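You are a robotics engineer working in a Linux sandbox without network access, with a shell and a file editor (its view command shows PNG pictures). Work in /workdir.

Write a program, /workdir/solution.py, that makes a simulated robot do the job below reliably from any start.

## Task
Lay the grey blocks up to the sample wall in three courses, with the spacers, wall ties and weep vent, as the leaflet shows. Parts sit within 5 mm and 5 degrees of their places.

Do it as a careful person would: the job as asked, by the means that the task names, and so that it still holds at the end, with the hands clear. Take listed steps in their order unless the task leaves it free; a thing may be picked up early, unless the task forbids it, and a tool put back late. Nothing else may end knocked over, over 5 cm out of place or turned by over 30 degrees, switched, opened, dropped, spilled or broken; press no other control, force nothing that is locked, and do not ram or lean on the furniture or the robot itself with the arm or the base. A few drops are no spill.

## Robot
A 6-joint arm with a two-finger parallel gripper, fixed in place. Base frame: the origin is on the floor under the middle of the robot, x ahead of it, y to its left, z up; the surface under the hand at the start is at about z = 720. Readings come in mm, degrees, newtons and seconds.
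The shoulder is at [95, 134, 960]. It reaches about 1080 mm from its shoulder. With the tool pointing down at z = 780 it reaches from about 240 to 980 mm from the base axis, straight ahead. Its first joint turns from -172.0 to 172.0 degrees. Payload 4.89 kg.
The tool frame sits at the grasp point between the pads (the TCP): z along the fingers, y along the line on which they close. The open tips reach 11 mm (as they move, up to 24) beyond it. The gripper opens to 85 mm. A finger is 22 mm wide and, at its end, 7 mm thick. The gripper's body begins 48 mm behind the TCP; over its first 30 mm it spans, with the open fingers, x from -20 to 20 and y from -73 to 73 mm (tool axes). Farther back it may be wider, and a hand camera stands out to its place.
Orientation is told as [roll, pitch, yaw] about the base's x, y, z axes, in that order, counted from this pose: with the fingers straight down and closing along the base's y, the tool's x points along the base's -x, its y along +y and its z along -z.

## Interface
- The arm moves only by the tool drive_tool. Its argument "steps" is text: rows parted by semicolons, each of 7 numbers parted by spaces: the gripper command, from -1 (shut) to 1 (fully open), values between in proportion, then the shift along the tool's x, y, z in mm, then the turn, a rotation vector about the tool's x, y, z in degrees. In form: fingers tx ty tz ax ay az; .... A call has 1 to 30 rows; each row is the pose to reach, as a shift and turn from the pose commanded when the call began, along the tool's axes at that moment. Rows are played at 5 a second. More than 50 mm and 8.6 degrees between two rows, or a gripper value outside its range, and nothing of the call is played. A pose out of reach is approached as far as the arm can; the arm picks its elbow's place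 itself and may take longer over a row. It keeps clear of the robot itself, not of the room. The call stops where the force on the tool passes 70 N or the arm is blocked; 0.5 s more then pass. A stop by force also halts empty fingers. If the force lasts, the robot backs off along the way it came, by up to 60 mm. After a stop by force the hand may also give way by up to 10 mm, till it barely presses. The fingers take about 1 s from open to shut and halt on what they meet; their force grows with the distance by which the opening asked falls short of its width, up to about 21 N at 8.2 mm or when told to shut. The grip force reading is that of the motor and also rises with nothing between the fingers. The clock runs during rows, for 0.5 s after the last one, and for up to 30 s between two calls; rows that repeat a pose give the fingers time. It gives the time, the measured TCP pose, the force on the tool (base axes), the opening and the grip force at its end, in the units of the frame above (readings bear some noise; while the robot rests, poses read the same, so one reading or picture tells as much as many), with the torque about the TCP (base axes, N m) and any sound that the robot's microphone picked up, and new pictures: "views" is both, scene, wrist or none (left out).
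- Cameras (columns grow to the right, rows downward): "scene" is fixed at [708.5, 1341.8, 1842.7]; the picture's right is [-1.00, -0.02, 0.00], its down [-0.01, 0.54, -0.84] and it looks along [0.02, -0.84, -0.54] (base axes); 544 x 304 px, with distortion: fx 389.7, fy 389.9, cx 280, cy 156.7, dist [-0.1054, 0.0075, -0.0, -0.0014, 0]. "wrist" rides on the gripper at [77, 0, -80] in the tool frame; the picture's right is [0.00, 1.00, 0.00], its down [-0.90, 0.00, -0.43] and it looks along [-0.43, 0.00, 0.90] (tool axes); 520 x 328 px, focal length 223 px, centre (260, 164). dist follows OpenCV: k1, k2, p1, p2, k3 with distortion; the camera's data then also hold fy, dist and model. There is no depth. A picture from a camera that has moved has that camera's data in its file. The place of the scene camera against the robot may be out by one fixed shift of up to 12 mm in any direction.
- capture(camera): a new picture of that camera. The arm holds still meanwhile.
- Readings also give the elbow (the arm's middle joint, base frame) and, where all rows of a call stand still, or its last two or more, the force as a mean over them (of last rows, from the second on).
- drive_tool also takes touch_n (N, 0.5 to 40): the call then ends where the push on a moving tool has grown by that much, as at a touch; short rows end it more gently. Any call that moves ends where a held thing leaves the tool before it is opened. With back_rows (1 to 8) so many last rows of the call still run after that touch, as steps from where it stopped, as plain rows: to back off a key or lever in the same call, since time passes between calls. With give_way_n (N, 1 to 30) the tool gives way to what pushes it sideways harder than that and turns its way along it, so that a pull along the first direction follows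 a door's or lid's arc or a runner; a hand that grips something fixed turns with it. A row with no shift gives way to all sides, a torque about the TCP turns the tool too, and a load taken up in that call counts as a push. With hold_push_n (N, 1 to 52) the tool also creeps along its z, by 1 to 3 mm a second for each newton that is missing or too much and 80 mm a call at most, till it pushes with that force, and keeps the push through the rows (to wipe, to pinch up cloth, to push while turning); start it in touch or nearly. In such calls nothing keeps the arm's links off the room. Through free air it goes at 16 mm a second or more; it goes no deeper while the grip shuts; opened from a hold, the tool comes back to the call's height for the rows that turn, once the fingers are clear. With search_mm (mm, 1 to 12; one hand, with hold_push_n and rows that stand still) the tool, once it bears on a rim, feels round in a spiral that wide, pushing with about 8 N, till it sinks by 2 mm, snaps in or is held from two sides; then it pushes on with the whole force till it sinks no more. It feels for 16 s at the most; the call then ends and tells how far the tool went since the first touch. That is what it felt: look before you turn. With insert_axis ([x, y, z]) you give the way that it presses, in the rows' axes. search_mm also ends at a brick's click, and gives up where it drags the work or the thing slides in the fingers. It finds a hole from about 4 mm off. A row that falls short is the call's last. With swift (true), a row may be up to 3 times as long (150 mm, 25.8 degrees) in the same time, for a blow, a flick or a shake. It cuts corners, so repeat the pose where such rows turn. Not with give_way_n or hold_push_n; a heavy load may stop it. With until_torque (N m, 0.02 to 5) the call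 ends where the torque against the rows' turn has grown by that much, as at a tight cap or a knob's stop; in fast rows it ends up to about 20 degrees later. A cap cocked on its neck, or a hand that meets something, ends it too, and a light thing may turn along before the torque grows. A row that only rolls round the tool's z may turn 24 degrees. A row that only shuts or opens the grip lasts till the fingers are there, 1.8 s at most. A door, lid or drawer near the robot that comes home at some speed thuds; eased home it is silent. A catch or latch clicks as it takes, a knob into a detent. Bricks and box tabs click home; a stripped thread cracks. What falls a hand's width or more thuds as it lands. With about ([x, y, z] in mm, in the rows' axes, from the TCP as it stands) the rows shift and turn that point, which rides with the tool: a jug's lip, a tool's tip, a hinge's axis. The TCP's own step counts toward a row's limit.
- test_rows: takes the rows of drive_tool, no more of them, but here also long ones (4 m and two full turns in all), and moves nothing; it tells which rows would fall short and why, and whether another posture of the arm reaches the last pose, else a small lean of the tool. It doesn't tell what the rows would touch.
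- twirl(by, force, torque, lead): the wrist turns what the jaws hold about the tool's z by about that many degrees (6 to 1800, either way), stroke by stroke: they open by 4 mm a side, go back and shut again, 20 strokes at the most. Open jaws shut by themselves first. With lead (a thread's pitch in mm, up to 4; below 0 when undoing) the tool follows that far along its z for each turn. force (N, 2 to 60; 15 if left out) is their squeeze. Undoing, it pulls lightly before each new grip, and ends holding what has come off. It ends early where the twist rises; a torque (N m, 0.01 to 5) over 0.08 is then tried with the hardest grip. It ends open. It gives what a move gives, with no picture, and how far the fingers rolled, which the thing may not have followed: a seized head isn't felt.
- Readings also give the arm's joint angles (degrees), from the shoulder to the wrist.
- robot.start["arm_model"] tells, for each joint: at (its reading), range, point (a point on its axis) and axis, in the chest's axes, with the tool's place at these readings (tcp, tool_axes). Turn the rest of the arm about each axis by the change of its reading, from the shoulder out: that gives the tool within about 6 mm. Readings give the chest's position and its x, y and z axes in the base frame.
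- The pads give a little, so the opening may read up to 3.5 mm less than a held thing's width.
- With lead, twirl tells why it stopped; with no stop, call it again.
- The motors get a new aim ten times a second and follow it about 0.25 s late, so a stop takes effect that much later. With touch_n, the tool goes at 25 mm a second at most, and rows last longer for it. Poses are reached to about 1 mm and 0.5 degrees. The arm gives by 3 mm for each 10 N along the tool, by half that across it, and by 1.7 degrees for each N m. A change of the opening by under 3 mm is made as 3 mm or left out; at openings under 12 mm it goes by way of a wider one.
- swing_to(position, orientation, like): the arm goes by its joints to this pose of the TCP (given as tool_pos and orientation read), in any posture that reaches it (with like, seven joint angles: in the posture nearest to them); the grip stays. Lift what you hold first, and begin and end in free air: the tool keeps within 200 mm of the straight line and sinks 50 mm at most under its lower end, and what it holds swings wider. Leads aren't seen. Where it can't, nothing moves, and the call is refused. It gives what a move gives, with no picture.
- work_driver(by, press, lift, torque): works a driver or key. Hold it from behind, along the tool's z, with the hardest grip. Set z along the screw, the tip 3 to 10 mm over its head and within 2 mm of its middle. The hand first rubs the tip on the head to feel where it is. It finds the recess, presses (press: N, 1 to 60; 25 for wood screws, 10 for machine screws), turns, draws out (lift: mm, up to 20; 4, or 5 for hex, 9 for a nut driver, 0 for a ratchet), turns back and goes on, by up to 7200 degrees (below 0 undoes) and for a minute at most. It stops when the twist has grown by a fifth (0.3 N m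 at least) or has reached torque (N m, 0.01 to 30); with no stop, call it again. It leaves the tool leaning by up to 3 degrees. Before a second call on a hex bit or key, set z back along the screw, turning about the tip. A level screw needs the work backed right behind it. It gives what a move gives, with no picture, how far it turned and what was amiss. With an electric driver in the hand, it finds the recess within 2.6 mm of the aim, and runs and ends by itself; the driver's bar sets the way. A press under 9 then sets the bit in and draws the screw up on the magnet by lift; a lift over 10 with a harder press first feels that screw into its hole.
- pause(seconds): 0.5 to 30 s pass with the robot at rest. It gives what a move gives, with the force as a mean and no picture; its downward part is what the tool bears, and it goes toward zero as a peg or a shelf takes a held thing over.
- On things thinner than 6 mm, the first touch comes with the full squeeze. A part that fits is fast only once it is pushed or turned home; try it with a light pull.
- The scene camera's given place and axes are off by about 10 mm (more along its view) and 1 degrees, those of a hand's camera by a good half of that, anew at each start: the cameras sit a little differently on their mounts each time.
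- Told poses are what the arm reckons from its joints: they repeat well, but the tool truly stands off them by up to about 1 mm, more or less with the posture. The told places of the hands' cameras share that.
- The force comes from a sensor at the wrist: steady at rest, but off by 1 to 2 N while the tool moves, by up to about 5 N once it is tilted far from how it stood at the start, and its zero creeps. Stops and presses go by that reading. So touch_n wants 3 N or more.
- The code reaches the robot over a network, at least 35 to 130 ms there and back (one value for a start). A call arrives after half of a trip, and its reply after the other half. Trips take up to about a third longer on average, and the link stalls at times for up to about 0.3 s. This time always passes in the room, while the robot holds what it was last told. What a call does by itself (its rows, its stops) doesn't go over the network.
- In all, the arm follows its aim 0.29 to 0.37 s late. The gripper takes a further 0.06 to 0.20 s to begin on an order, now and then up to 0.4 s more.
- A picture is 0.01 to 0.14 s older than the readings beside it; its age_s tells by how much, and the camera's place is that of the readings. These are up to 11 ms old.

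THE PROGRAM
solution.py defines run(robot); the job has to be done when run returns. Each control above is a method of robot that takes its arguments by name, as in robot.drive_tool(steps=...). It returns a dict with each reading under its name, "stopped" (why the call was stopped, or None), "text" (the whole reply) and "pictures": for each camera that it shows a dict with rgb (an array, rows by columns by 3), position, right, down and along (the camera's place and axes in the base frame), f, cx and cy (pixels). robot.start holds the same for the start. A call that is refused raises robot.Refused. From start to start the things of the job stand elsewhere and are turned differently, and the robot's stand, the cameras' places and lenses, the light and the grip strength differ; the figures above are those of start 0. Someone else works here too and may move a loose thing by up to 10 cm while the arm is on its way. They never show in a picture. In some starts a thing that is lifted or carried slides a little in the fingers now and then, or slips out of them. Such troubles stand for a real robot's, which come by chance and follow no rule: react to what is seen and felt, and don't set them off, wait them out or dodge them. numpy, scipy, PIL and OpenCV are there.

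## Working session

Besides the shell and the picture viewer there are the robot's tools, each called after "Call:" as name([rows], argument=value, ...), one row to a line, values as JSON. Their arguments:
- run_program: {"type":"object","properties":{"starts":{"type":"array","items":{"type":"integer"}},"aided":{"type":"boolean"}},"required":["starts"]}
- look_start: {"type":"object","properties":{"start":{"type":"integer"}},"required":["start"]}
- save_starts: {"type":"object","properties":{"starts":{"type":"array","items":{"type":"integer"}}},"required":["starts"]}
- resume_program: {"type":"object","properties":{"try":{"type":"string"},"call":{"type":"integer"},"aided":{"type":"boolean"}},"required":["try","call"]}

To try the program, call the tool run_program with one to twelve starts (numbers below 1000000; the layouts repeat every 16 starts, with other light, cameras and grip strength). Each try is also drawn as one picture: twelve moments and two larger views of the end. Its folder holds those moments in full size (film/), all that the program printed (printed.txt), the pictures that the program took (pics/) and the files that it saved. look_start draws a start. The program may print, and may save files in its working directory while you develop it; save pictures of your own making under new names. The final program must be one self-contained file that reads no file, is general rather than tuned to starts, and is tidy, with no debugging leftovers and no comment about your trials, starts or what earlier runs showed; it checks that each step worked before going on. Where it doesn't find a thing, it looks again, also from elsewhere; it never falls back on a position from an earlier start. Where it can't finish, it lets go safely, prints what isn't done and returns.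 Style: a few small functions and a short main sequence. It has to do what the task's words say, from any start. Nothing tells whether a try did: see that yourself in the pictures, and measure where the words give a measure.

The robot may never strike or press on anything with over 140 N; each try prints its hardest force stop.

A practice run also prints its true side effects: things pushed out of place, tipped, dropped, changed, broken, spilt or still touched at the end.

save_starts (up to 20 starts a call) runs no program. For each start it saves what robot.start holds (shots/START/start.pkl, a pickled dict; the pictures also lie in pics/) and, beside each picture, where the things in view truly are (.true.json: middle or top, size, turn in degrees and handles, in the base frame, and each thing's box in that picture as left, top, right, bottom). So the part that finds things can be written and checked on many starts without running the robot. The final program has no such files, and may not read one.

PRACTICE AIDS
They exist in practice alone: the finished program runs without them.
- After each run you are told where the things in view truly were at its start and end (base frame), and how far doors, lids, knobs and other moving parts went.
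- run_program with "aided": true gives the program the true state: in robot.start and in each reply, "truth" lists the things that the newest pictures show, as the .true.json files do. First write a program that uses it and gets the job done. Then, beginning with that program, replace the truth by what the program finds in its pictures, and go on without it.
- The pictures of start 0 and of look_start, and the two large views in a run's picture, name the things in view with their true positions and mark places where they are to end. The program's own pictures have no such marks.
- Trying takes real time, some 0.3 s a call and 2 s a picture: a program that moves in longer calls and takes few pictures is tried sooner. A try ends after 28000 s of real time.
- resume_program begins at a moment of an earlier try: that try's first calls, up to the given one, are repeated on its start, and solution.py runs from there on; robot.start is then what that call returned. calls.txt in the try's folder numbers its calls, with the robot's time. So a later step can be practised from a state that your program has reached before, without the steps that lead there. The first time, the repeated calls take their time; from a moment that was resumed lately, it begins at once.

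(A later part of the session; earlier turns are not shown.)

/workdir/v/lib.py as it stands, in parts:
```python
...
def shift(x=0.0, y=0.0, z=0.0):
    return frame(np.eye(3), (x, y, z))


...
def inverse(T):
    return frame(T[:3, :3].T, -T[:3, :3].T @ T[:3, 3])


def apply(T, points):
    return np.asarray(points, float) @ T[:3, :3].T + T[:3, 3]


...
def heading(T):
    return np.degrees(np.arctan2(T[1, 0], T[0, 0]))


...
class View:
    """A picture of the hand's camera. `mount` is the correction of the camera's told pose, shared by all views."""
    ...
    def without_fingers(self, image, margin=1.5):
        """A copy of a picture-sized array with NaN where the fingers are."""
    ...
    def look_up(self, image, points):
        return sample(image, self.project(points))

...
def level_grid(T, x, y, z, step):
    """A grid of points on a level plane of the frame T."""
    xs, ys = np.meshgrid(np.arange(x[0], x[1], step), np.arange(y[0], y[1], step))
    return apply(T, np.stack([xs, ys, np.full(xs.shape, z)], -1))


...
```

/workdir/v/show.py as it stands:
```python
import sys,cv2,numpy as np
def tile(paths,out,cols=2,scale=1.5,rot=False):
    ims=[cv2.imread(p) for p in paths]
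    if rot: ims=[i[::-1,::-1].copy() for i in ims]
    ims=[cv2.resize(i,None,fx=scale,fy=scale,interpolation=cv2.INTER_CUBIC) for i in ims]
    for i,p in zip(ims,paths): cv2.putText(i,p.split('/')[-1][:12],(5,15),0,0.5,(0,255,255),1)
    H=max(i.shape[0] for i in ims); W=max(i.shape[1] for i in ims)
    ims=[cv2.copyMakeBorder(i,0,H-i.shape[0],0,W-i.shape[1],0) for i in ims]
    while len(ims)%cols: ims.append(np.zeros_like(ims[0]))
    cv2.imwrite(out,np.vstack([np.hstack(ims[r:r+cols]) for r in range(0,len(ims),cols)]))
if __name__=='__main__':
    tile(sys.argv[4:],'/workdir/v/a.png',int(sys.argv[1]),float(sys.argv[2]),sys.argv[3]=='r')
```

Call:
run_program(starts=[0,4,5,7,8,9,10,11,12,13,14,15], aided=true)

```text
start 0: the program ran to its end; ended at 66 s after 37 calls; force stops 0; side effects: none; picture: runs/006_start0/film.png
truly, at the start (base frame, mm): slim block middle [863.0, 157.0, 748.0], turned -138.0 degrees; slim block middle [344.0, -306.0, 748.0], turned -131.0 degrees; joint spacer middle [760.0, -39.0, 739.0], turned -144.0 degrees; joint spacer middle [726.0, 66.0, 739.0], turned -127.0 degrees; joint spacer middle [638.0, -1.0, 739.0], turned -152.0 degrees; joint spacer middle [661.0, -106.0, 739.0], turned -27.0 degrees; slim half block middle [358.0, -473.0, 748.0], turned -145.0 degrees; slim block middle [919.0, 70.0, 748.0], turned -131.0 degrees; slim half block middle [631.0, -660.0, 748.0], turned -52.0 degrees; joint spacer middle [557.0, -119.0, 739.0], turned 19.0 degrees; joint spacer middle [492.0, -289.0, 739.0], turned -48.0 degrees; joint spacer middle [444.0, -202.0, 739.0], turned -43.0 degrees; joint spacer middle [582.0, -229.0, 739.0], turned -107.0 degrees; slim block middle [984.0, -15.0, 748.0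], turned -131.0 degrees; slim block middle [1089.0, -139.0, 748.0], turned -135.0 degrees; wall tie middle [460.0, -387.0, 723.0], turned -141.0 degrees
truly, at the end (base frame, mm): slim block middle [863.0, 157.0, 748.0], turned -138.0 degrees; slim block middle [344.0, -306.0, 748.0], turned -131.0 degrees; joint spacer middle [760.0, -39.0, 739.0], turned -144.0 degrees; joint spacer middle [726.0, 66.0, 739.0], turned -127.0 degrees; joint spacer middle [638.0, -1.0, 739.0], turned -152.0 degrees; joint spacer middle [661.0, -106.0, 739.0], turned -27.0 degrees; slim half block middle [358.0, -473.0, 748.0], turned -145.0 degrees; slim block middle [919.0, 70.0, 748.0], turned -131.0 degrees; slim half block middle [631.0, -660.0, 748.0], turned -52.0 degrees; joint spacer middle [557.0, -119.0, 739.0], turned 19.0 degrees; joint spacer middle [492.0, -289.0, 739.0], turned -48.0 degrees; joint spacer middle [444.0, -202.0, 739.0], turned -43.0 degrees; joint spacer middle [582.0, -229.0, 739.0], turned -107.0 degrees; slim block middle [984.0, -15.0, 748.0], turned -131.0 degrees; slim block middle [1089.0, -139.0, 748.0], turned -135.0 degrees; wall tie middle [539.0, -739.0, 723.0], turned -74.0 degrees
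0 (array([ 650., -235.,  720.]), np.float64(-136.0))
cal [-1.36 -3.27 13.56  0.    0.07 -0.82] [ 650.1 -232.3  719.6] -134.9226383560186 0.21159702188391852

start 4: the program ran to its end; ended at 66 s after 37 calls; force stops 0; side effects: none; picture: runs/006_start4/film.png
truly, at the start (base frame, mm): slim block middle [887.0, 159.0, 748.0], turned 42.0 degrees; slim block middle [281.0, -462.0, 748.0], turned -131.0 degrees; joint spacer middle [735.0, -49.0, 739.0], turned 63.0 degrees; joint spacer middle [958.0, -183.0, 739.0], turned 165.0 degrees; joint spacer middle [435.0, -339.0, 739.0], turned 55.0 degrees; joint spacer middle [660.0, -149.0, 739.0], turned 144.0 degrees; slim half block middle [416.0, -482.0, 748.0], turned -140.0 degrees; slim block middle [895.0, 27.0, 748.0], turned 44.0 degrees; slim half block middle [330.0, -561.0, 748.0], turned 171.0 degrees; joint spacer middle [530.0, -192.0, 739.0], turned -168.0 degrees; joint spacer middle [551.0, -320.0, 739.0], turned 130.0 degrees; joint spacer middle [482.0, -409.0, 739.0], turned -150.0 degrees; joint spacer middle [602.0, -512.0, 739.0], turned 22.0 degrees; slim block middle [958.0, -30.0, 748.0], turned -131.0 degrees; slim block middle [1106.0, -176.0, 748.0], turned -138.0 degrees; wall tie middle [505.0, -589.0, 740.0], turned -135.0 degrees
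truly, at the end (base frame, mm): slim block middle [887.0, 159.0, 748.0], turned 42.0 degrees; slim block middle [281.0, -462.0, 748.0], turned -131.0 degrees; joint spacer middle [735.0, -49.0, 739.0], turned 63.0 degrees; joint spacer middle [958.0, -183.0, 739.0], turned 165.0 degrees; joint spacer middle [435.0, -339.0, 739.0], turned 55.0 degrees; joint spacer middle [660.0, -149.0, 739.0], turned 144.0 degrees; slim half block middle [416.0, -482.0, 748.0], turned -140.0 degrees; slim block middle [895.0, 27.0, 748.0], turned 44.0 degrees; slim half block middle [330.0, -561.0, 748.0], turned 171.0 degrees; joint spacer middle [530.0, -192.0, 739.0], turned -168.0 degrees; joint spacer middle [551.0, -320.0, 739.0], turned 130.0 degrees; joint spacer middle [482.0, -409.0, 739.0], turned -150.0 degrees; joint spacer middle [602.0, -512.0, 739.0], turned 22.0 degrees; slim block middle [958.0, -30.0, 748.0], turned -131.0 degrees; slim block middle [1106.0, -176.0, 748.0], turned -138.0 degrees; wall tie middle [505.0, -589.0, 740.0], turned -135.0 degrees
0 (array([ 684., -263.,  720.]), np.float64(-136.0))
cal [ 2.13 -5.09 -5.68 -0.54 -0.27  0.17] [ 685.4 -268.6  720.2] -135.03276335258116 0.22246794282485488

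start 5: the program ran to its end; ended at 65 s after 37 calls; force stops 0; side effects: none; picture: runs/006_start5/film.png
truly, at the start (base frame, mm): slim block middle [805.0, 64.0, 748.0], turned 46.0 degrees; slim block middle [243.0, -528.0, 748.0], turned -145.0 degrees; joint spacer middle [691.0, -89.0, 739.0], turned 133.0 degrees; joint spacer middle [513.0, -224.0, 739.0], turned 17.0 degrees; joint spacer middle [746.0, -151.0, 739.0], turned 37.0 degrees; joint spacer middle [461.0, -423.0, 739.0], turned -108.0 degrees; slim half block middle [357.0, -557.0, 748.0], turned -119.0 degrees; slim block middle [867.0, -33.0, 748.0], turned -132.0 degrees; slim half block middle [239.0, -683.0, 748.0], turned -48.0 degrees; joint spacer middle [605.0, -276.0, 739.0], turned -90.0 degrees; joint spacer middle [363.0, -389.0, 739.0], turned 112.0 degrees; joint spacer middle [422.0, -305.0, 739.0], turned -163.0 degrees; joint spacer middle [478.0, -527.0, 739.0], turned 152.0 degrees; slim block middle [915.0, -114.0, 748.0], turned -128.0 degrees; slim block middle [998.0, -286.0, 748.0], turned 7.0 degrees; wall tie middle [434.0, -660.0, 740.0], turned -135.0 degrees
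truly, at the end (base frame, mm): slim block middle [805.0, 64.0, 748.0], turned 46.0 degrees; slim block middle [243.0, -528.0, 748.0], turned -145.0 degrees; joint spacer middle [513.0, -224.0, 739.0], turned 17.0 degrees; joint spacer middle [746.0, -151.0, 739.0], turned 37.0 degrees; joint spacer middle [461.0, -423.0, 739.0], turned -108.0 degrees; slim half block middle [357.0, -557.0, 748.0], turned -119.0 degrees; slim block middle [867.0, -33.0, 748.0], turned -132.0 degrees; slim half block middle [239.0, -683.0, 748.0], turned -48.0 degrees; joint spacer middle [605.0, -276.0, 739.0], turned -90.0 degrees; joint spacer middle [478.0, -527.0, 739.0], turned 152.0 degrees; slim block middle [915.0, -114.0, 748.0], turned -128.0 degrees; slim block middle [998.0, -286.0, 748.0], turned 7.0 degrees; wall tie middle [434.0, -660.0, 740.0], turned -135.0 degrees; wall tie middle [385.0, -709.0, 740.0], turned -135.0 degrees; wall tie middle [374.0, -801.0, 740.0], turned 46.0 degrees; weep vent middle [481.0, -615.0, 756.0], turned -135.0 degrees
0 (array([ 603., -334.,  720.]), np.float64(-136.0))
cal [ 0.97  5.43 -0.14 -0.32  0.5  -0.45] [ 615.4 -338.5  720.4] -134.9257423736663 0.2606815203308521

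start 7: the program ran to its end; ended at 67 s after 37 calls; force stops 0; side effects: none; picture: runs/006_start7/film.png
truly, at the start (base frame, mm): slim block middle [895.0, 39.0, 748.0], turned -135.0 degrees; slim block middle [204.0, -472.0, 748.0], turned -139.0 degrees; joint spacer middle [418.0, -258.0, 739.0], turned 144.0 degrees; joint spacer middle [775.0, -94.0, 739.0], turned -76.0 degrees; joint spacer middle [664.0, -62.0, 739.0], turned -53.0 degrees; joint spacer middle [587.0, -178.0, 739.0], turned 153.0 degrees; slim half block middle [335.0, -514.0, 748.0], turned -1.0 degrees; slim block middle [1021.0, -251.0, 748.0], turned 123.0 degrees; slim half block middle [243.0, -596.0, 748.0], turned 132.0 degrees; joint spacer middle [477.0, -195.0, 739.0], turned -123.0 degrees; joint spacer middle [489.0, -309.0, 739.0], turned -169.0 degrees; joint spacer middle [316.0, -334.0, 739.0], turned 109.0 degrees; joint spacer middle [408.0, -379.0, 739.0], turned 52.0 degrees; slim block middle [957.0, -18.0, 748.0], turned -128.0 degrees; slim block middle [1111.0, -143.0, 748.0], turned 144.0 degrees; wall tie middle [455.0, -593.0, 740.0], turned 33.0 degrees
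truly, at the end (base frame, mm): slim block middle [895.0, 39.0, 748.0], turned -135.0 degrees; slim block middle [204.0, -472.0, 748.0], turned -139.0 degrees; joint spacer middle [775.0, -94.0, 739.0], turned -76.0 degrees; joint spacer middle [587.0, -178.0, 739.0], turned 153.0 degrees; slim half block middle [335.0, -514.0, 748.0], turned -1.0 degrees; slim block middle [1021.0, -251.0, 748.0], turned 123.0 degrees; slim half block middle [243.0, -596.0, 748.0], turned 132.0 degrees; joint spacer middle [489.0, -309.0, 739.0], turned -169.0 degrees; joint spacer middle [316.0, -334.0, 739.0], turned 109.0 degrees; joint spacer middle [408.0, -379.0, 739.0], turned 52.0 degrees; slim block middle [957.0, -18.0, 748.0], turned -128.0 degrees; slim block middle [1111.0, -143.0, 748.0], turned 144.0 degrees; wall tie middle [455.0, -593.0, 740.0], turned 33.0 degrees; wall tie middle [409.0, -650.0, 733.0], turned -135.0 degrees; wall tie middle [335.0, -688.0, 740.0], turned -135.0 degrees; weep vent middle [481.0, -544.0, 756.0], turned -135.0 degrees
0 (array([ 603., -263.,  720.]), np.float64(-136.0))
cal [ 0.17  7.45  8.34 -0.22  0.08  0.09] [ 615.7 -267.9  719.4] -134.93158535269043 0.26406508113701155

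start 8: the program ran to its end; ended at 67 s after 37 calls; force stops 0; side effects: none; picture: runs/006_start8/film.png
truly, at the start (base frame, mm): slim block middle [857.0, 184.0, 748.0], turned -141.0 degrees; slim block middle [279.0, -351.0, 748.0], turned 46.0 degrees; joint spacer middle [734.0, -79.0, 739.0], turned -162.0 degrees; joint spacer middle [543.0, -116.0, 739.0], turned -71.0 degrees; joint spacer middle [462.0, -177.0, 739.0], turned -59.0 degrees; joint spacer middle [843.0, -12.0, 739.0], turned 101.0 degrees; slim half block middle [403.0, -369.0, 748.0], turned -130.0 degrees; slim block middle [693.0, 48.0, 748.0], turned 44.0 degrees; slim half block middle [329.0, -486.0, 748.0], turned -117.0 degrees; joint spacer middle [587.0, -48.0, 739.0], turned 139.0 degrees; joint spacer middle [564.0, -208.0, 739.0], turned -152.0 degrees; joint spacer middle [506.0, -288.0, 739.0], turned 156.0 degrees; joint spacer middle [674.0, -519.0, 739.0], turned 144.0 degrees; slim block middle [1004.0, 44.0, 748.0], turned 18.0 degrees; slim block middle [1067.0, -129.0, 748.0], turned -140.0 degrees; wall tie middle [505.0, -519.0, 740.0], turned -135.0 degrees
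truly, at the end (base frame, mm): slim block middle [857.0, 184.0, 748.0], turned -141.0 degrees; slim block middle [279.0, -351.0, 748.0], turned 46.0 degrees; joint spacer middle [734.0, -79.0, 739.0], turned -162.0 degrees; joint spacer middle [543.0, -116.0, 739.0], turned -71.0 degrees; joint spacer middle [462.0, -177.0, 739.0], turned -59.0 degrees; joint spacer middle [843.0, -12.0, 739.0], turned 101.0 degrees; slim half block middle [403.0, -369.0, 748.0], turned -130.0 degrees; slim block middle [693.0, 48.0, 748.0], turned 44.0 degrees; slim half block middle [329.0, -486.0, 748.0], turned -117.0 degrees; joint spacer middle [587.0, -48.0, 739.0], turned 139.0 degrees; joint spacer middle [564.0, -208.0, 739.0], turned -152.0 degrees; joint spacer middle [506.0, -288.0, 739.0], turned 156.0 degrees; joint spacer middle [674.0, -519.0, 739.0], turned 144.0 degrees; slim block middle [1067.0, -129.0, 748.0], turned -140.0 degrees; wall tie middle [505.0, -519.0, 740.0], turned -135.0 degrees; wall tie middle [455.0, -568.0, 740.0], turned -135.0 degrees
0 (array([ 690., -187.,  720.]), np.float64(-136.0))
cal [-2.4  -0.21 11.98 -0.04 -0.72  0.  ] [ 687.2 -197.5  720.3] -134.95514394453085 0.2339007949315478

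start 9: the program ran to its end; ended at 68 s after 37 calls; force stops 0; side effects: none; picture: runs/006_start9/film.png
truly, at the start (base frame, mm): slim block middle [751.0, 145.0, 748.0], turned -130.0 degrees; slim block middle [138.0, -457.0, 748.0], turned -134.0 degrees; joint spacer middle [639.0, -93.0, 739.0], turned -59.0 degrees; joint spacer middle [533.0, -94.0, 739.0], turned 130.0 degrees; joint spacer middle [690.0, -28.0, 739.0], turned 33.0 degrees; joint spacer middle [383.0, -250.0, 739.0], turned 115.0 degrees; slim half block middle [274.0, -477.0, 748.0], turned -113.0 degrees; slim block middle [843.0, -5.0, 748.0], turned 48.0 degrees; slim half block middle [158.0, -567.0, 748.0], turned 43.0 degrees; joint spacer middle [406.0, -133.0, 739.0], turned 7.0 degrees; joint spacer middle [257.0, -366.0, 739.0], turned 35.0 degrees; joint spacer middle [318.0, -309.0, 739.0], turned -108.0 degrees; joint spacer middle [350.0, -396.0, 739.0], turned 78.0 degrees; slim block middle [1025.0, -46.0, 748.0], turned -53.0 degrees; slim block middle [895.0, -172.0, 748.0], turned -116.0 degrees; wall tie middle [444.0, -660.0, 731.0], turned 17.0 degrees
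truly, at the end (base frame, mm): slim block middle [751.0, 145.0, 748.0], turned -130.0 degrees; slim block middle [138.0, -457.0, 748.0], turned -134.0 degrees; joint spacer middle [639.0, -93.0, 739.0], turned -59.0 degrees; joint spacer middle [533.0, -94.0, 739.0], turned 130.0 degrees; joint spacer middle [690.0, -28.0, 739.0], turned 33.0 degrees; joint spacer middle [383.0, -250.0, 739.0], turned 115.0 degrees; slim half block middle [274.0, -477.0, 748.0], turned -113.0 degrees; slim block middle [843.0, -5.0, 748.0], turned 48.0 degrees; slim half block middle [158.0, -567.0, 748.0], turned 43.0 degrees; joint spacer middle [406.0, -133.0, 739.0], turned 7.0 degrees; joint spacer middle [257.0, -366.0, 739.0], turned 35.0 degrees; joint spacer middle [318.0, -309.0, 739.0], turned -108.0 degrees; joint spacer middle [350.0, -396.0, 739.0], turned 78.0 degrees; slim block middle [1025.0, -46.0, 748.0], turned -53.0 degrees; slim block middle [895.0, -172.0, 748.0], turned -116.0 degrees; wall tie middle [444.0, -660.0, 731.0], turned 17.0 degrees
0 (array([ 547., -269.,  720.]), np.float64(-136.0))
cal [ 1.03 -1.25  0.96  0.03  0.09 -0.05] [ 544.6 -269.8  720.5] -135.02993077361256 0.23766043242569637

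start 10: the program ran to its end; ended at 69 s after 37 calls; force stops 0; side effects: none; picture: runs/006_start10/film.png
truly, at the start (base frame, mm): slim block middle [601.0, 81.0, 748.0], turned -124.0 degrees; slim block middle [12.0, -528.0, 748.0], turned -139.0 degrees; joint spacer middle [508.0, -56.0, 739.0], turned -133.0 degrees; joint spacer middle [622.0, -226.0, 739.0], turned -31.0 degrees; joint spacer middle [569.0, -152.0, 739.0], turned -158.0 degrees; joint spacer middle [150.0, -404.0, 739.0], turned 139.0 degrees; slim half block middle [163.0, -563.0, 748.0], turned -155.0 degrees; slim block middle [676.0, -16.0, 748.0], turned -132.0 degrees; slim half block middle [58.0, -636.0, 748.0], turned 91.0 degrees; joint spacer middle [386.0, -235.0, 739.0], turned 136.0 degrees; joint spacer middle [308.0, -324.0, 739.0], turned 45.0 degrees; joint spacer middle [214.0, -463.0, 739.0], turned 142.0 degrees; joint spacer middle [397.0, -769.0, 739.0], turned -61.0 degrees; slim block middle [760.0, -87.0, 748.0], turned -136.0 degrees; slim block middle [788.0, -203.0, 748.0], turned 59.0 degrees; wall tie middle [313.0, -516.0, 726.0], turned 122.0 degrees
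truly, at the end (base frame, mm): slim block middle [601.0, 81.0, 748.0], turned -124.0 degrees; slim block middle [12.0, -528.0, 748.0], turned -139.0 degrees; joint spacer middle [508.0, -56.0, 739.0], turned -133.0 degrees; joint spacer middle [622.0, -226.0, 739.0], turned -31.0 degrees; joint spacer middle [569.0, -152.0, 739.0], turned -158.0 degrees; joint spacer middle [150.0, -404.0, 739.0], turned 139.0 degrees; slim half block middle [163.0, -563.0, 748.0], turned -155.0 degrees; slim block middle [676.0, -16.0, 748.0], turned -132.0 degrees; slim half block middle [58.0, -636.0, 748.0], turned 91.0 degrees; joint spacer middle [386.0, -235.0, 739.0], turned 136.0 degrees; joint spacer middle [308.0, -324.0, 739.0], turned 45.0 degrees; joint spacer middle [214.0, -463.0, 739.0], turned 142.0 degrees; joint spacer middle [397.0, -769.0, 739.0], turned -61.0 degrees; slim block middle [760.0, -87.0, 748.0], turned -136.0 degrees; slim block middle [788.0, -203.0, 748.0], turned 59.0 degrees; wall tie middle [313.0, -516.0, 726.0], turned 122.0 degrees
0 (array([ 402., -341.,  720.]), np.float64(-136.0))
cal [ 4.95 -3.26  4.92 -0.01  0.45  0.13] [ 403.9 -338.9  720.6] -135.00895389999278 0.23071622421338958

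start 11: the program ran to its end; ended at 67 s after 37 calls; force stops 0; side effects: none; picture: runs/006_start11/film.png
truly, at the start (base frame, mm): slim block middle [842.0, 112.0, 748.0], turned 44.0 degrees; slim block middle [260.0, -454.0, 748.0], turned -132.0 degrees; joint spacer middle [930.0, -243.0, 739.0], turned 130.0 degrees; joint spacer middle [737.0, 1.0, 739.0], turned -141.0 degrees; joint spacer middle [685.0, -76.0, 739.0], turned -155.0 degrees; joint spacer middle [489.0, -347.0, 739.0], turned -37.0 degrees; slim half block middle [353.0, -501.0, 748.0], turned -171.0 degrees; slim block middle [873.0, 2.0, 748.0], turned -132.0 degrees; slim half block middle [287.0, -614.0, 748.0], turned -110.0 degrees; joint spacer middle [615.0, -228.0, 739.0], turned -122.0 degrees; joint spacer middle [531.0, -249.0, 739.0], turned 42.0 degrees; joint spacer middle [483.0, -467.0, 739.0], turned 41.0 degrees; joint spacer middle [445.0, -289.0, 739.0], turned -53.0 degrees; slim block middle [967.0, -57.0, 748.0], turned -134.0 degrees; slim block middle [1071.0, -203.0, 748.0], turned 104.0 degrees; wall tie middle [604.0, -682.0, 723.0], turned -67.0 degrees
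truly, at the end (base frame, mm): slim block middle [842.0, 112.0, 748.0], turned 44.0 degrees; slim block middle [260.0, -454.0, 748.0], turned -132.0 degrees; joint spacer middle [930.0, -243.0, 739.0], turned 130.0 degrees; joint spacer middle [737.0, 1.0, 739.0], turned -141.0 degrees; joint spacer middle [685.0, -76.0, 739.0], turned -155.0 degrees; joint spacer middle [489.0, -347.0, 739.0], turned -37.0 degrees; slim half block middle [353.0, -501.0, 748.0], turned -171.0 degrees; slim block middle [873.0, 2.0, 748.0], turned -132.0 degrees; slim half block middle [287.0, -614.0, 748.0], turned -110.0 degrees; joint spacer middle [615.0, -228.0, 739.0], turned -122.0 degrees; joint spacer middle [531.0, -249.0, 739.0], turned 42.0 degrees; joint spacer middle [483.0, -467.0, 739.0], turned 41.0 degrees; joint spacer middle [445.0, -289.0, 739.0], turned -53.0 degrees; slim block middle [967.0, -57.0, 748.0], turned -134.0 degrees; slim block middle [1071.0, -203.0, 748.0], turned 104.0 degrees; wall tie middle [604.0, -682.0, 723.0], turned -67.0 degrees
0 (array([ 647., -298.,  720.]), np.float64(-136.0))
cal [-1.48 -2.14 -9.21 -0.41  0.3  -0.19] [ 650.7 -303.4  720.7] -135.02120639939636 0.23654707286371532

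start 12: the program ran to its end; ended at 9 s after 6 calls; force stops 0; side effects: none; picture: runs/006_start12/film.png
truly, at the start (base frame, mm): slim block middle [733.0, -35.0, 748.0], turned -136.0 degrees; slim block middle [159.0, -569.0, 748.0], turned 52.0 degrees; joint spacer middle [599.0, -118.0, 739.0], turned 68.0 degrees; joint spacer middle [690.0, -229.0, 739.0], turned 139.0 degrees; joint spacer middle [785.0, -328.0, 739.0], turned 98.0 degrees; joint spacer middle [395.0, -272.0, 739.0], turned -54.0 degrees; slim half block middle [279.0, -625.0, 748.0], turned -38.0 degrees; slim block middle [785.0, -113.0, 748.0], turned -126.0 degrees; slim half block middle [185.0, -715.0, 748.0], turned 82.0 degrees; joint spacer middle [432.0, -380.0, 739.0], turned 110.0 degrees; joint spacer middle [551.0, -297.0, 739.0], turned -156.0 degrees; joint spacer middle [251.0, -408.0, 739.0], turned -162.0 degrees; joint spacer middle [320.0, -484.0, 739.0], turned -88.0 degrees; slim block middle [877.0, -196.0, 748.0], turned 26.0 degrees; slim block middle [1023.0, -332.0, 748.0], turned 47.0 degrees; wall tie middle [496.0, -784.0, 723.0], turned 147.0 degrees
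truly, at the end (base frame, mm): slim block middle [733.0, -35.0, 748.0], turned -136.0 degrees; slim block middle [159.0, -569.0, 748.0], turned 52.0 degrees; joint spacer middle [599.0, -118.0, 739.0], turned 68.0 degrees; joint spacer middle [690.0, -229.0, 739.0], turned 139.0 degrees; joint spacer middle [785.0, -328.0, 739.0], turned 98.0 degrees; joint spacer middle [395.0, -272.0, 739.0], turned -54.0 degrees; slim half block middle [279.0, -625.0, 748.0], turned -38.0 degrees; slim block middle [785.0, -113.0, 748.0], turned -126.0 degrees; slim half block middle [185.0, -715.0, 748.0], turned 82.0 degrees; joint spacer middle [432.0, -380.0, 739.0], turned 110.0 degrees; joint spacer middle [551.0, -297.0, 739.0], turned -156.0 degrees; joint spacer middle [251.0, -408.0, 739.0], turned -162.0 degrees; joint spacer middle [320.0, -484.0, 739.0], turned -88.0 degrees; slim block middle [877.0, -196.0, 748.0], turned 26.0 degrees; slim block middle [1023.0, -332.0, 748.0], turned 47.0 degrees; wall tie middle [496.0, -784.0, 723.0], turned 147.0 degrees
0 None
-45 None
45 None

start 13: the program ran to its end; ended at 65 s after 37 calls; force stops 0; side effects: none; picture: runs/006_start13/film.png
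truly, at the start (base frame, mm): slim block middle [690.0, 31.0, 748.0], turned -140.0 degrees; slim block middle [193.0, -513.0, 748.0], turned -134.0 degrees; joint spacer middle [582.0, -80.0, 739.0], turned -132.0 degrees; joint spacer middle [514.0, -283.0, 739.0], turned -45.0 degrees; joint spacer middle [827.0, -255.0, 739.0], turned 117.0 degrees; joint spacer middle [600.0, -213.0, 739.0], turned 63.0 degrees; slim half block middle [285.0, -558.0, 748.0], turned -141.0 degrees; slim block middle [805.0, -36.0, 748.0], turned -139.0 degrees; slim half block middle [216.0, -657.0, 748.0], turned -127.0 degrees; joint spacer middle [413.0, -340.0, 739.0], turned 92.0 degrees; joint spacer middle [456.0, -580.0, 739.0], turned 100.0 degrees; joint spacer middle [441.0, -250.0, 739.0], turned -31.0 degrees; joint spacer middle [378.0, -493.0, 739.0], turned 17.0 degrees; slim block middle [887.0, -83.0, 748.0], turned -137.0 degrees; slim block middle [987.0, -284.0, 748.0], turned 86.0 degrees; wall tie middle [363.0, -660.0, 740.0], turned -135.0 degrees
truly, at the end (base frame, mm): slim block middle [690.0, 31.0, 748.0], turned -140.0 degrees; slim block middle [193.0, -513.0, 748.0], turned -134.0 degrees; joint spacer middle [514.0, -283.0, 739.0], turned -45.0 degrees; joint spacer middle [827.0, -255.0, 739.0], turned 117.0 degrees; joint spacer middle [600.0, -213.0, 739.0], turned 63.0 degrees; slim half block middle [285.0, -558.0, 748.0], turned -141.0 degrees; slim block middle [805.0, -36.0, 748.0], turned -139.0 degrees; slim half block middle [216.0, -657.0, 748.0], turned -127.0 degrees; joint spacer middle [413.0, -340.0, 739.0], turned 92.0 degrees; joint spacer middle [456.0, -580.0, 739.0], turned 100.0 degrees; joint spacer middle [441.0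, -250.0, 739.0], turned -31.0 degrees; joint spacer middle [378.0, -493.0, 739.0], turned 17.0 degrees; slim block middle [887.0, -83.0, 748.0], turned -137.0 degrees; slim block middle [987.0, -284.0, 748.0], turned 86.0 degrees; wall tie middle [363.0, -660.0, 740.0], turned -135.0 degrees; wall tie middle [314.0, -709.0, 740.0], turned -135.0 degrees
0 (array([ 544., -330.,  720.]), np.float64(-136.0))
cal [ 1.11  7.46 -9.6   0.35 -0.14  0.17] [ 543.7 -339.6  719.7] -134.89964726445297 0.25167157145478203

start 14: the program ran to its end; ended at 69 s after 37 calls; force stops 0; side effects: none; picture: runs/006_start14/film.png
truly, at the start (base frame, mm): slim block middle [846.0, 263.0, 748.0], turned -124.0 degrees; slim block middle [303.0, -277.0, 748.0], turned -139.0 degrees; joint spacer middle [795.0, 41.0, 739.0], turned -26.0 degrees; joint spacer middle [909.0, -70.0, 739.0], turned 23.0 degrees; joint spacer middle [728.0, 158.0, 739.0], turned 4.0 degrees; joint spacer middle [646.0, -25.0, 739.0], turned -56.0 degrees; slim half block middle [206.0, -419.0, 748.0], turned 40.0 degrees; slim block middle [897.0, 159.0, 748.0], turned 38.0 degrees; slim half block middle [325.0, -451.0, 748.0], turned -118.0 degrees; joint spacer middle [492.0, -141.0, 739.0], turned -45.0 degrees; joint spacer middle [616.0, -462.0, 739.0], turned -66.0 degrees; joint spacer middle [416.0, -181.0, 739.0], turned -148.0 degrees; joint spacer middle [385.0, -342.0, 739.0], turned -107.0 degrees; slim block middle [979.0, 71.0, 748.0], turned -151.0 degrees; slim block middle [1040.0, -73.0, 748.0], turned -127.0 degrees; wall tie middle [506.0, -289.0, 726.0], turned 166.0 degrees
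truly, at the end (base frame, mm): slim block middle [846.0, 263.0, 748.0], turned -124.0 degrees; slim block middle [303.0, -277.0, 748.0], turned -139.0 degrees; joint spacer middle [795.0, 41.0, 739.0], turned -26.0 degrees; joint spacer middle [909.0, -70.0, 739.0], turned 23.0 degrees; joint spacer middle [728.0, 158.0, 739.0], turned 4.0 degrees; joint spacer middle [646.0, -25.0, 739.0], turned -56.0 degrees; slim half block middle [206.0, -419.0, 748.0], turned 40.0 degrees; slim block middle [897.0, 159.0, 748.0], turned 38.0 degrees; slim half block middle [325.0, -451.0, 748.0], turned -118.0 degrees; joint spacer middle [492.0, -141.0, 739.0], turned -45.0 degrees; joint spacer middle [616.0, -462.0, 739.0], turned -66.0 degrees; joint spacer middle [416.0, -181.0, 739.0], turned -148.0 degrees; joint spacer middle [385.0, -342.0, 739.0], turned -107.0 degrees; slim block middle [979.0, 71.0, 748.0], turned -151.0 degrees; slim block middle [1040.0, -73.0, 748.0], turned -127.0 degrees; wall tie middle [506.0, -289.0, 726.0], turned 166.0 degrees
0 (array([ 650., -153.,  720.]), np.float64(-136.0))
cal [ 1.02  5.88 -5.79  0.24 -0.54  0.26] [ 650.9 -163.3  720.6] -134.98116655579693 0.30282832371749835

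start 15: the program ran to its end; ended at 69 s after 37 calls; force stops 0; side effects: none; picture: runs/006_start15/film.png
truly, at the start (base frame, mm): slim block middle [816.0, 218.0, 748.0], turned -125.0 degrees; slim block middle [230.0, -344.0, 748.0], turned 59.0 degrees; joint spacer middle [766.0, 52.0, 739.0], turned 102.0 degrees; joint spacer middle [694.0, -49.0, 739.0], turned -105.0 degrees; joint spacer middle [570.0, -16.0, 739.0], turned 7.0 degrees; joint spacer middle [887.0, -5.0, 739.0], turned 7.0 degrees; slim half block middle [325.0, -414.0, 748.0], turned 16.0 degrees; slim block middle [893.0, 136.0, 748.0], turned -139.0 degrees; slim half block middle [255.0, -495.0, 748.0], turned 138.0 degrees; joint spacer middle [428.0, -299.0, 739.0], turned -14.0 degrees; joint spacer middle [463.0, -153.0, 739.0], turned 143.0 degrees; joint spacer middle [494.0, -221.0, 739.0], turned 132.0 degrees; joint spacer middle [572.0, -167.0, 739.0], turned -67.0 degrees; slim block middle [1090.0, 86.0, 748.0], turned 133.0 degrees; slim block middle [1036.0, -97.0, 748.0], turned 27.0 degrees; wall tie middle [469.0, -483.0, 740.0], turned -135.0 degrees
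truly, at the end (base frame, mm): slim block middle [816.0, 218.0, 748.0], turned -125.0 degrees; slim block middle [230.0, -344.0, 748.0], turned 59.0 degrees; joint spacer middle [766.0, 52.0, 739.0], turned 102.0 degrees; joint spacer middle [694.0, -49.0, 739.0], turned -105.0 degrees; joint spacer middle [570.0, -16.0, 739.0], turned 7.0 degrees; joint spacer middle [887.0, -5.0, 739.0], turned 7.0 degrees; slim half block middle [325.0, -414.0, 748.0], turned 16.0 degrees; slim block middle [893.0, 136.0, 748.0], turned -139.0 degrees; slim half block middle [255.0, -495.0, 748.0], turned 138.0 degrees; joint spacer middle [428.0, -299.0, 739.0], turned -14.0 degrees; joint spacer middle [463.0, -153.0, 739.0], turned 143.0 degrees; joint spacer middle [494.0, -221.0, 739.0], turned 132.0 degrees; joint spacer middle [572.0, -167.0, 739.0], turned -67.0 degrees; slim block middle [1090.0, 86.0, 748.0], turned 133.0 degrees; slim block middle [1036.0, -97.0, 748.0], turned 27.0 degrees; wall tie middle [469.0, -483.0, 740.0], turned -135.0 degrees
0 (array([ 641., -168.,  720.]), np.float64(-134.0))
cal [ 2.75  4.72 11.1   0.03  0.02  0.61] [ 649.8 -162.9  720. ] -135.0172462929017 0.20759606378869158
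```

```bash
cd /workdir/v; cat > data.py <<'EOF'
from lib import *
import pickle,json,glob,time,sys,os
np.set_printoptions(suppress=True,precision=2,linewidth=170)
def load(i):
    p=sorted(glob.glob(f'/workdir/runs/*_start{i}/survey.pkl'))
    if not p: return None
    d=pickle.load(open(p[-1],'rb')); m=d['mount']
    d['views']=[View(a,b,c,m) for a,b,c,_ in d['log']]
    d['truth']={}
    for *_,t in d['log']:
        for x in t or []: d['truth'][(x['name'],tuple(x['centre']))]=x
    return d
def u8(a): return np.clip(np.nan_to_num(a),0,255).astype(np.uint8)[...,::-1].copy()
EOF
python3 - <<'EOF'
from data import *
tiles=[]
for i in range(16):
    d=load(i)
    if d is None: tiles.append(np.zeros_like(tiles[0])); continue
    g=level_grid(d['wall'],(80,640),(-190,400),25,1.45)[::-1]
    st=np.array([v.look_up(v.without_fingers(v.rgb),g) for v in d['views'][-5:]])
    im=u8(1.4*np.nanmedian(st,0)); cv2.putText(im,str(i),(5,20),0,.7,(0,255,255),2); tiles.append(im)
    W=inverse(d['wall'])
    print(i,'robot',apply(W,[60,0,0])[:2].round(),[(k[0][:4],(W@shift(*x['centre']))[:3,3].round().tolist(),round(x['yaw']-heading(d['wall'])),x['tilt']) for k,x in d['truth'].items() if k[0] in('wall tie','weep vent')])
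    for k,x in d['truth'].items():
        if k[0]=='weep vent': vs=x
        if k[0] not in('wall tie','weep vent','joint spacer','slim block','slim half block'): print(x)
print(vs)
cv2.imwrite('a.png',np.vstack([np.hstack(tiles[r*4:r*4+4]) for r in range(4)]))
EOF
python3 show.py 4 .8 n ../runs/006_start12/pics/*wrist.png 2>/dev/null; cp a.png b.png; python3 - <<'EOF' 2>/dev/null
from data import *
tiles=[]
for i in range(16):
    d=load(i)
    if d is None: tiles.append(np.zeros_like(tiles[0])); continue
    g=level_grid(d['wall'],(80,640),(-190,400),25,1.45)[::-1]
    st=np.array([v.look_up(v.without_fingers(v.rgb),g) for v in d['views'][-5:]])
    im=u8(1.4*np.nanmedian(st,0)); cv2.putText(im,str(i),(5,20),0,.7,(0,255,255),2); tiles.append(im)
cv2.imwrite('a.png',np.vstack([np.hstack(tiles[r*4:r*4+4]) for r in range(4)]))
EOF
```

```text
0 robot [ 252. -582.] [('wall', [244.0, -25.0, 3.0], -6, 15), ('wall', [437.0, 279.0, 3.0], 61, 15)]
1 robot [ 251. -584.] [('wall', [403.0, 116.0, 20.0], 244, 0)]
2 robot [ 151. -583.] [('wall', [206.0, 35.0, 14.0], 294, 3)]
3 robot [ 303. -582.] [('wall', [325.0, 289.0, 3.0], 89, 15), ('wall', [425.0, 99.0, 20.0], 0, 0)]
4 robot [ 253. -632.] [('wall', [354.0, 99.0, 20.0], 0, 0)]
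5 robot [ 153. -632.] [('wall', [356.0, 99.0, 20.0], 0, 0)]
6 robot [ 196. -515.] [('wall', [390.0, 129.0, 20.0], -84, 1), ('wall', [373.0, 323.0, 3.0], 266, 15)]
7 robot [ 203. -583.] [('wall', [344.0, 116.0, 21.0], 168, 0)]
8 robot [ 303. -583.] [('wall', [356.0, 98.0, 20.0], 0, 0)]
9 robot [ 152. -533.] [('wall', [347.0, 205.0, 10.0], 152, 13)]
10 robot [   4. -483.] [('wall', [189.0, 61.0, 5.0], 257, 10), ('wall', [426.0, 99.0, 19.0], 0, 0)]
11 robot [ 203. -632.] [('wall', [301.0, 235.0, 2.0], 68, 15), ('wall', [376.0, 89.0, 19.0], 70, 0)]
13 robot [ 101. -582.] [('wall', [354.0, 98.0, 20.0], 0, 0)]
14 robot [ 302. -533.] [('wall', [191.0, -14.0, 5.0], 301, 10), ('wall', [372.0, 147.0, 19.0], -12, 0)]
15 robot [ 302. -532.] [('wall', [354.0, 99.0, 20.0], 0, 0)]<stdin>:8: RuntimeWarning: All-NaN slice encountered
Traceback (most recent call last):
  File "<stdin>", line 14, in <module>
NameError: name 'vs' is not defined. Did you mean: 'os'?
```

View /workdir/v/a.png

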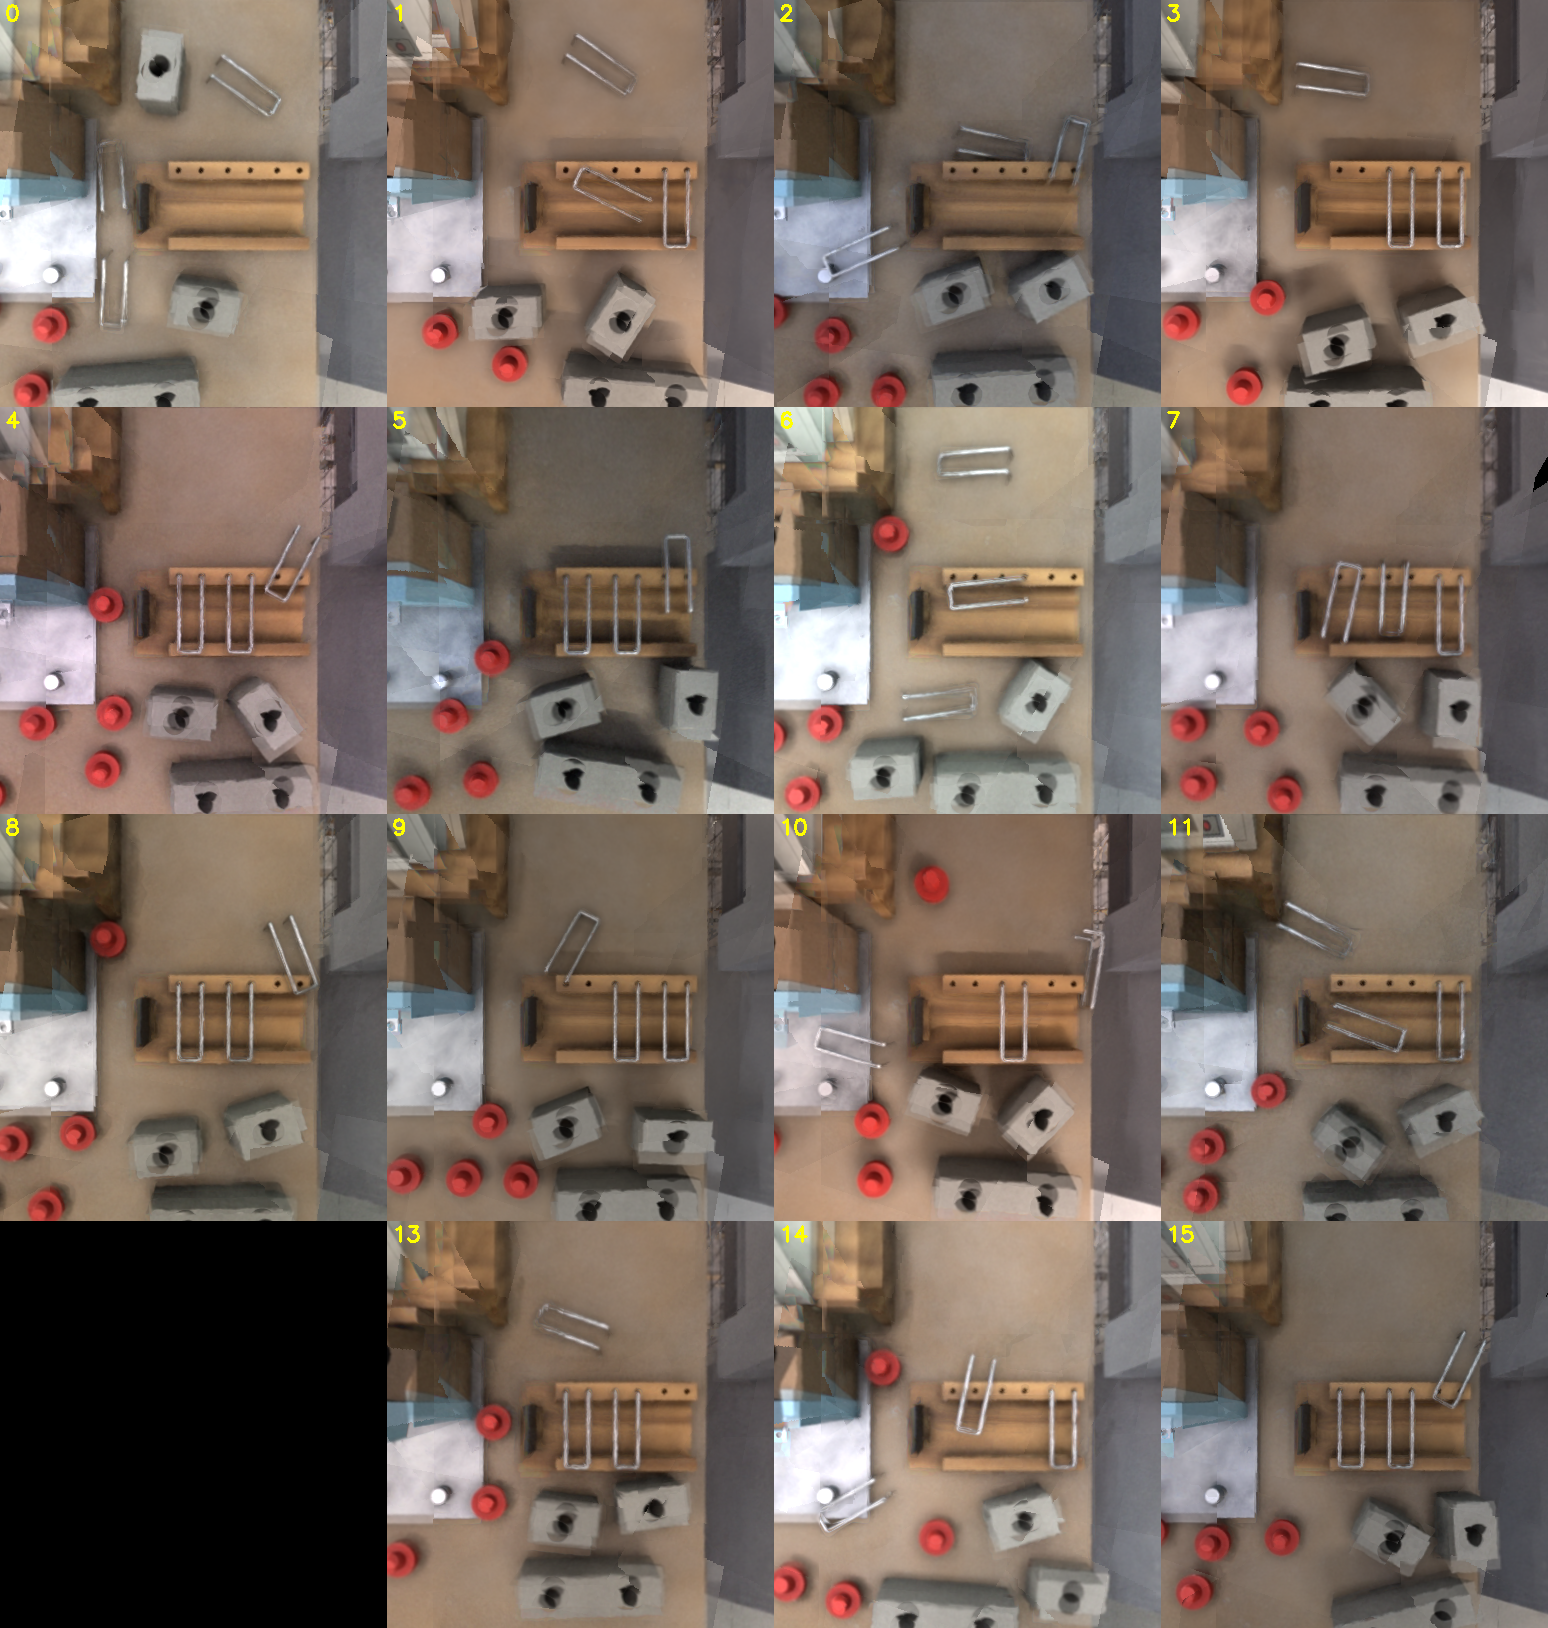

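View /workdir/v/b.png

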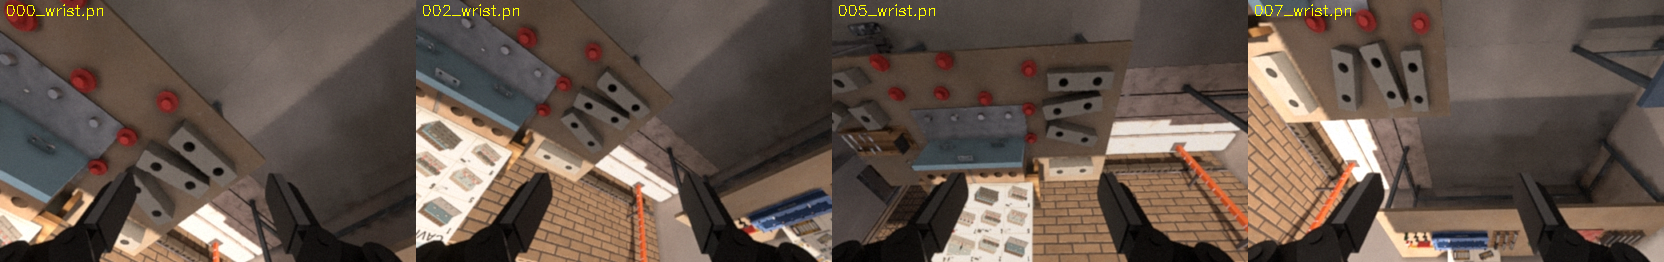

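```bash
cd /workdir/v; python3 - <<'EOF' 2>/dev/null
from data import *
d=load(10); vs=d['views']
ims=[cv2.resize(u8(1.3*l[0]['rgb'].astype(float))[::-1,::-1],None,fx=1.7,fy=1.7,interpolation=cv2.INTER_CUBIC) for l in [d['log'][k] for k in (-4,-3,-2,-7)]]
cv2.imwrite('a.png',np.vstack([np.hstack(ims[:2]),np.hstack(ims[2:])]))
EOF
```

```text
(no output)
```

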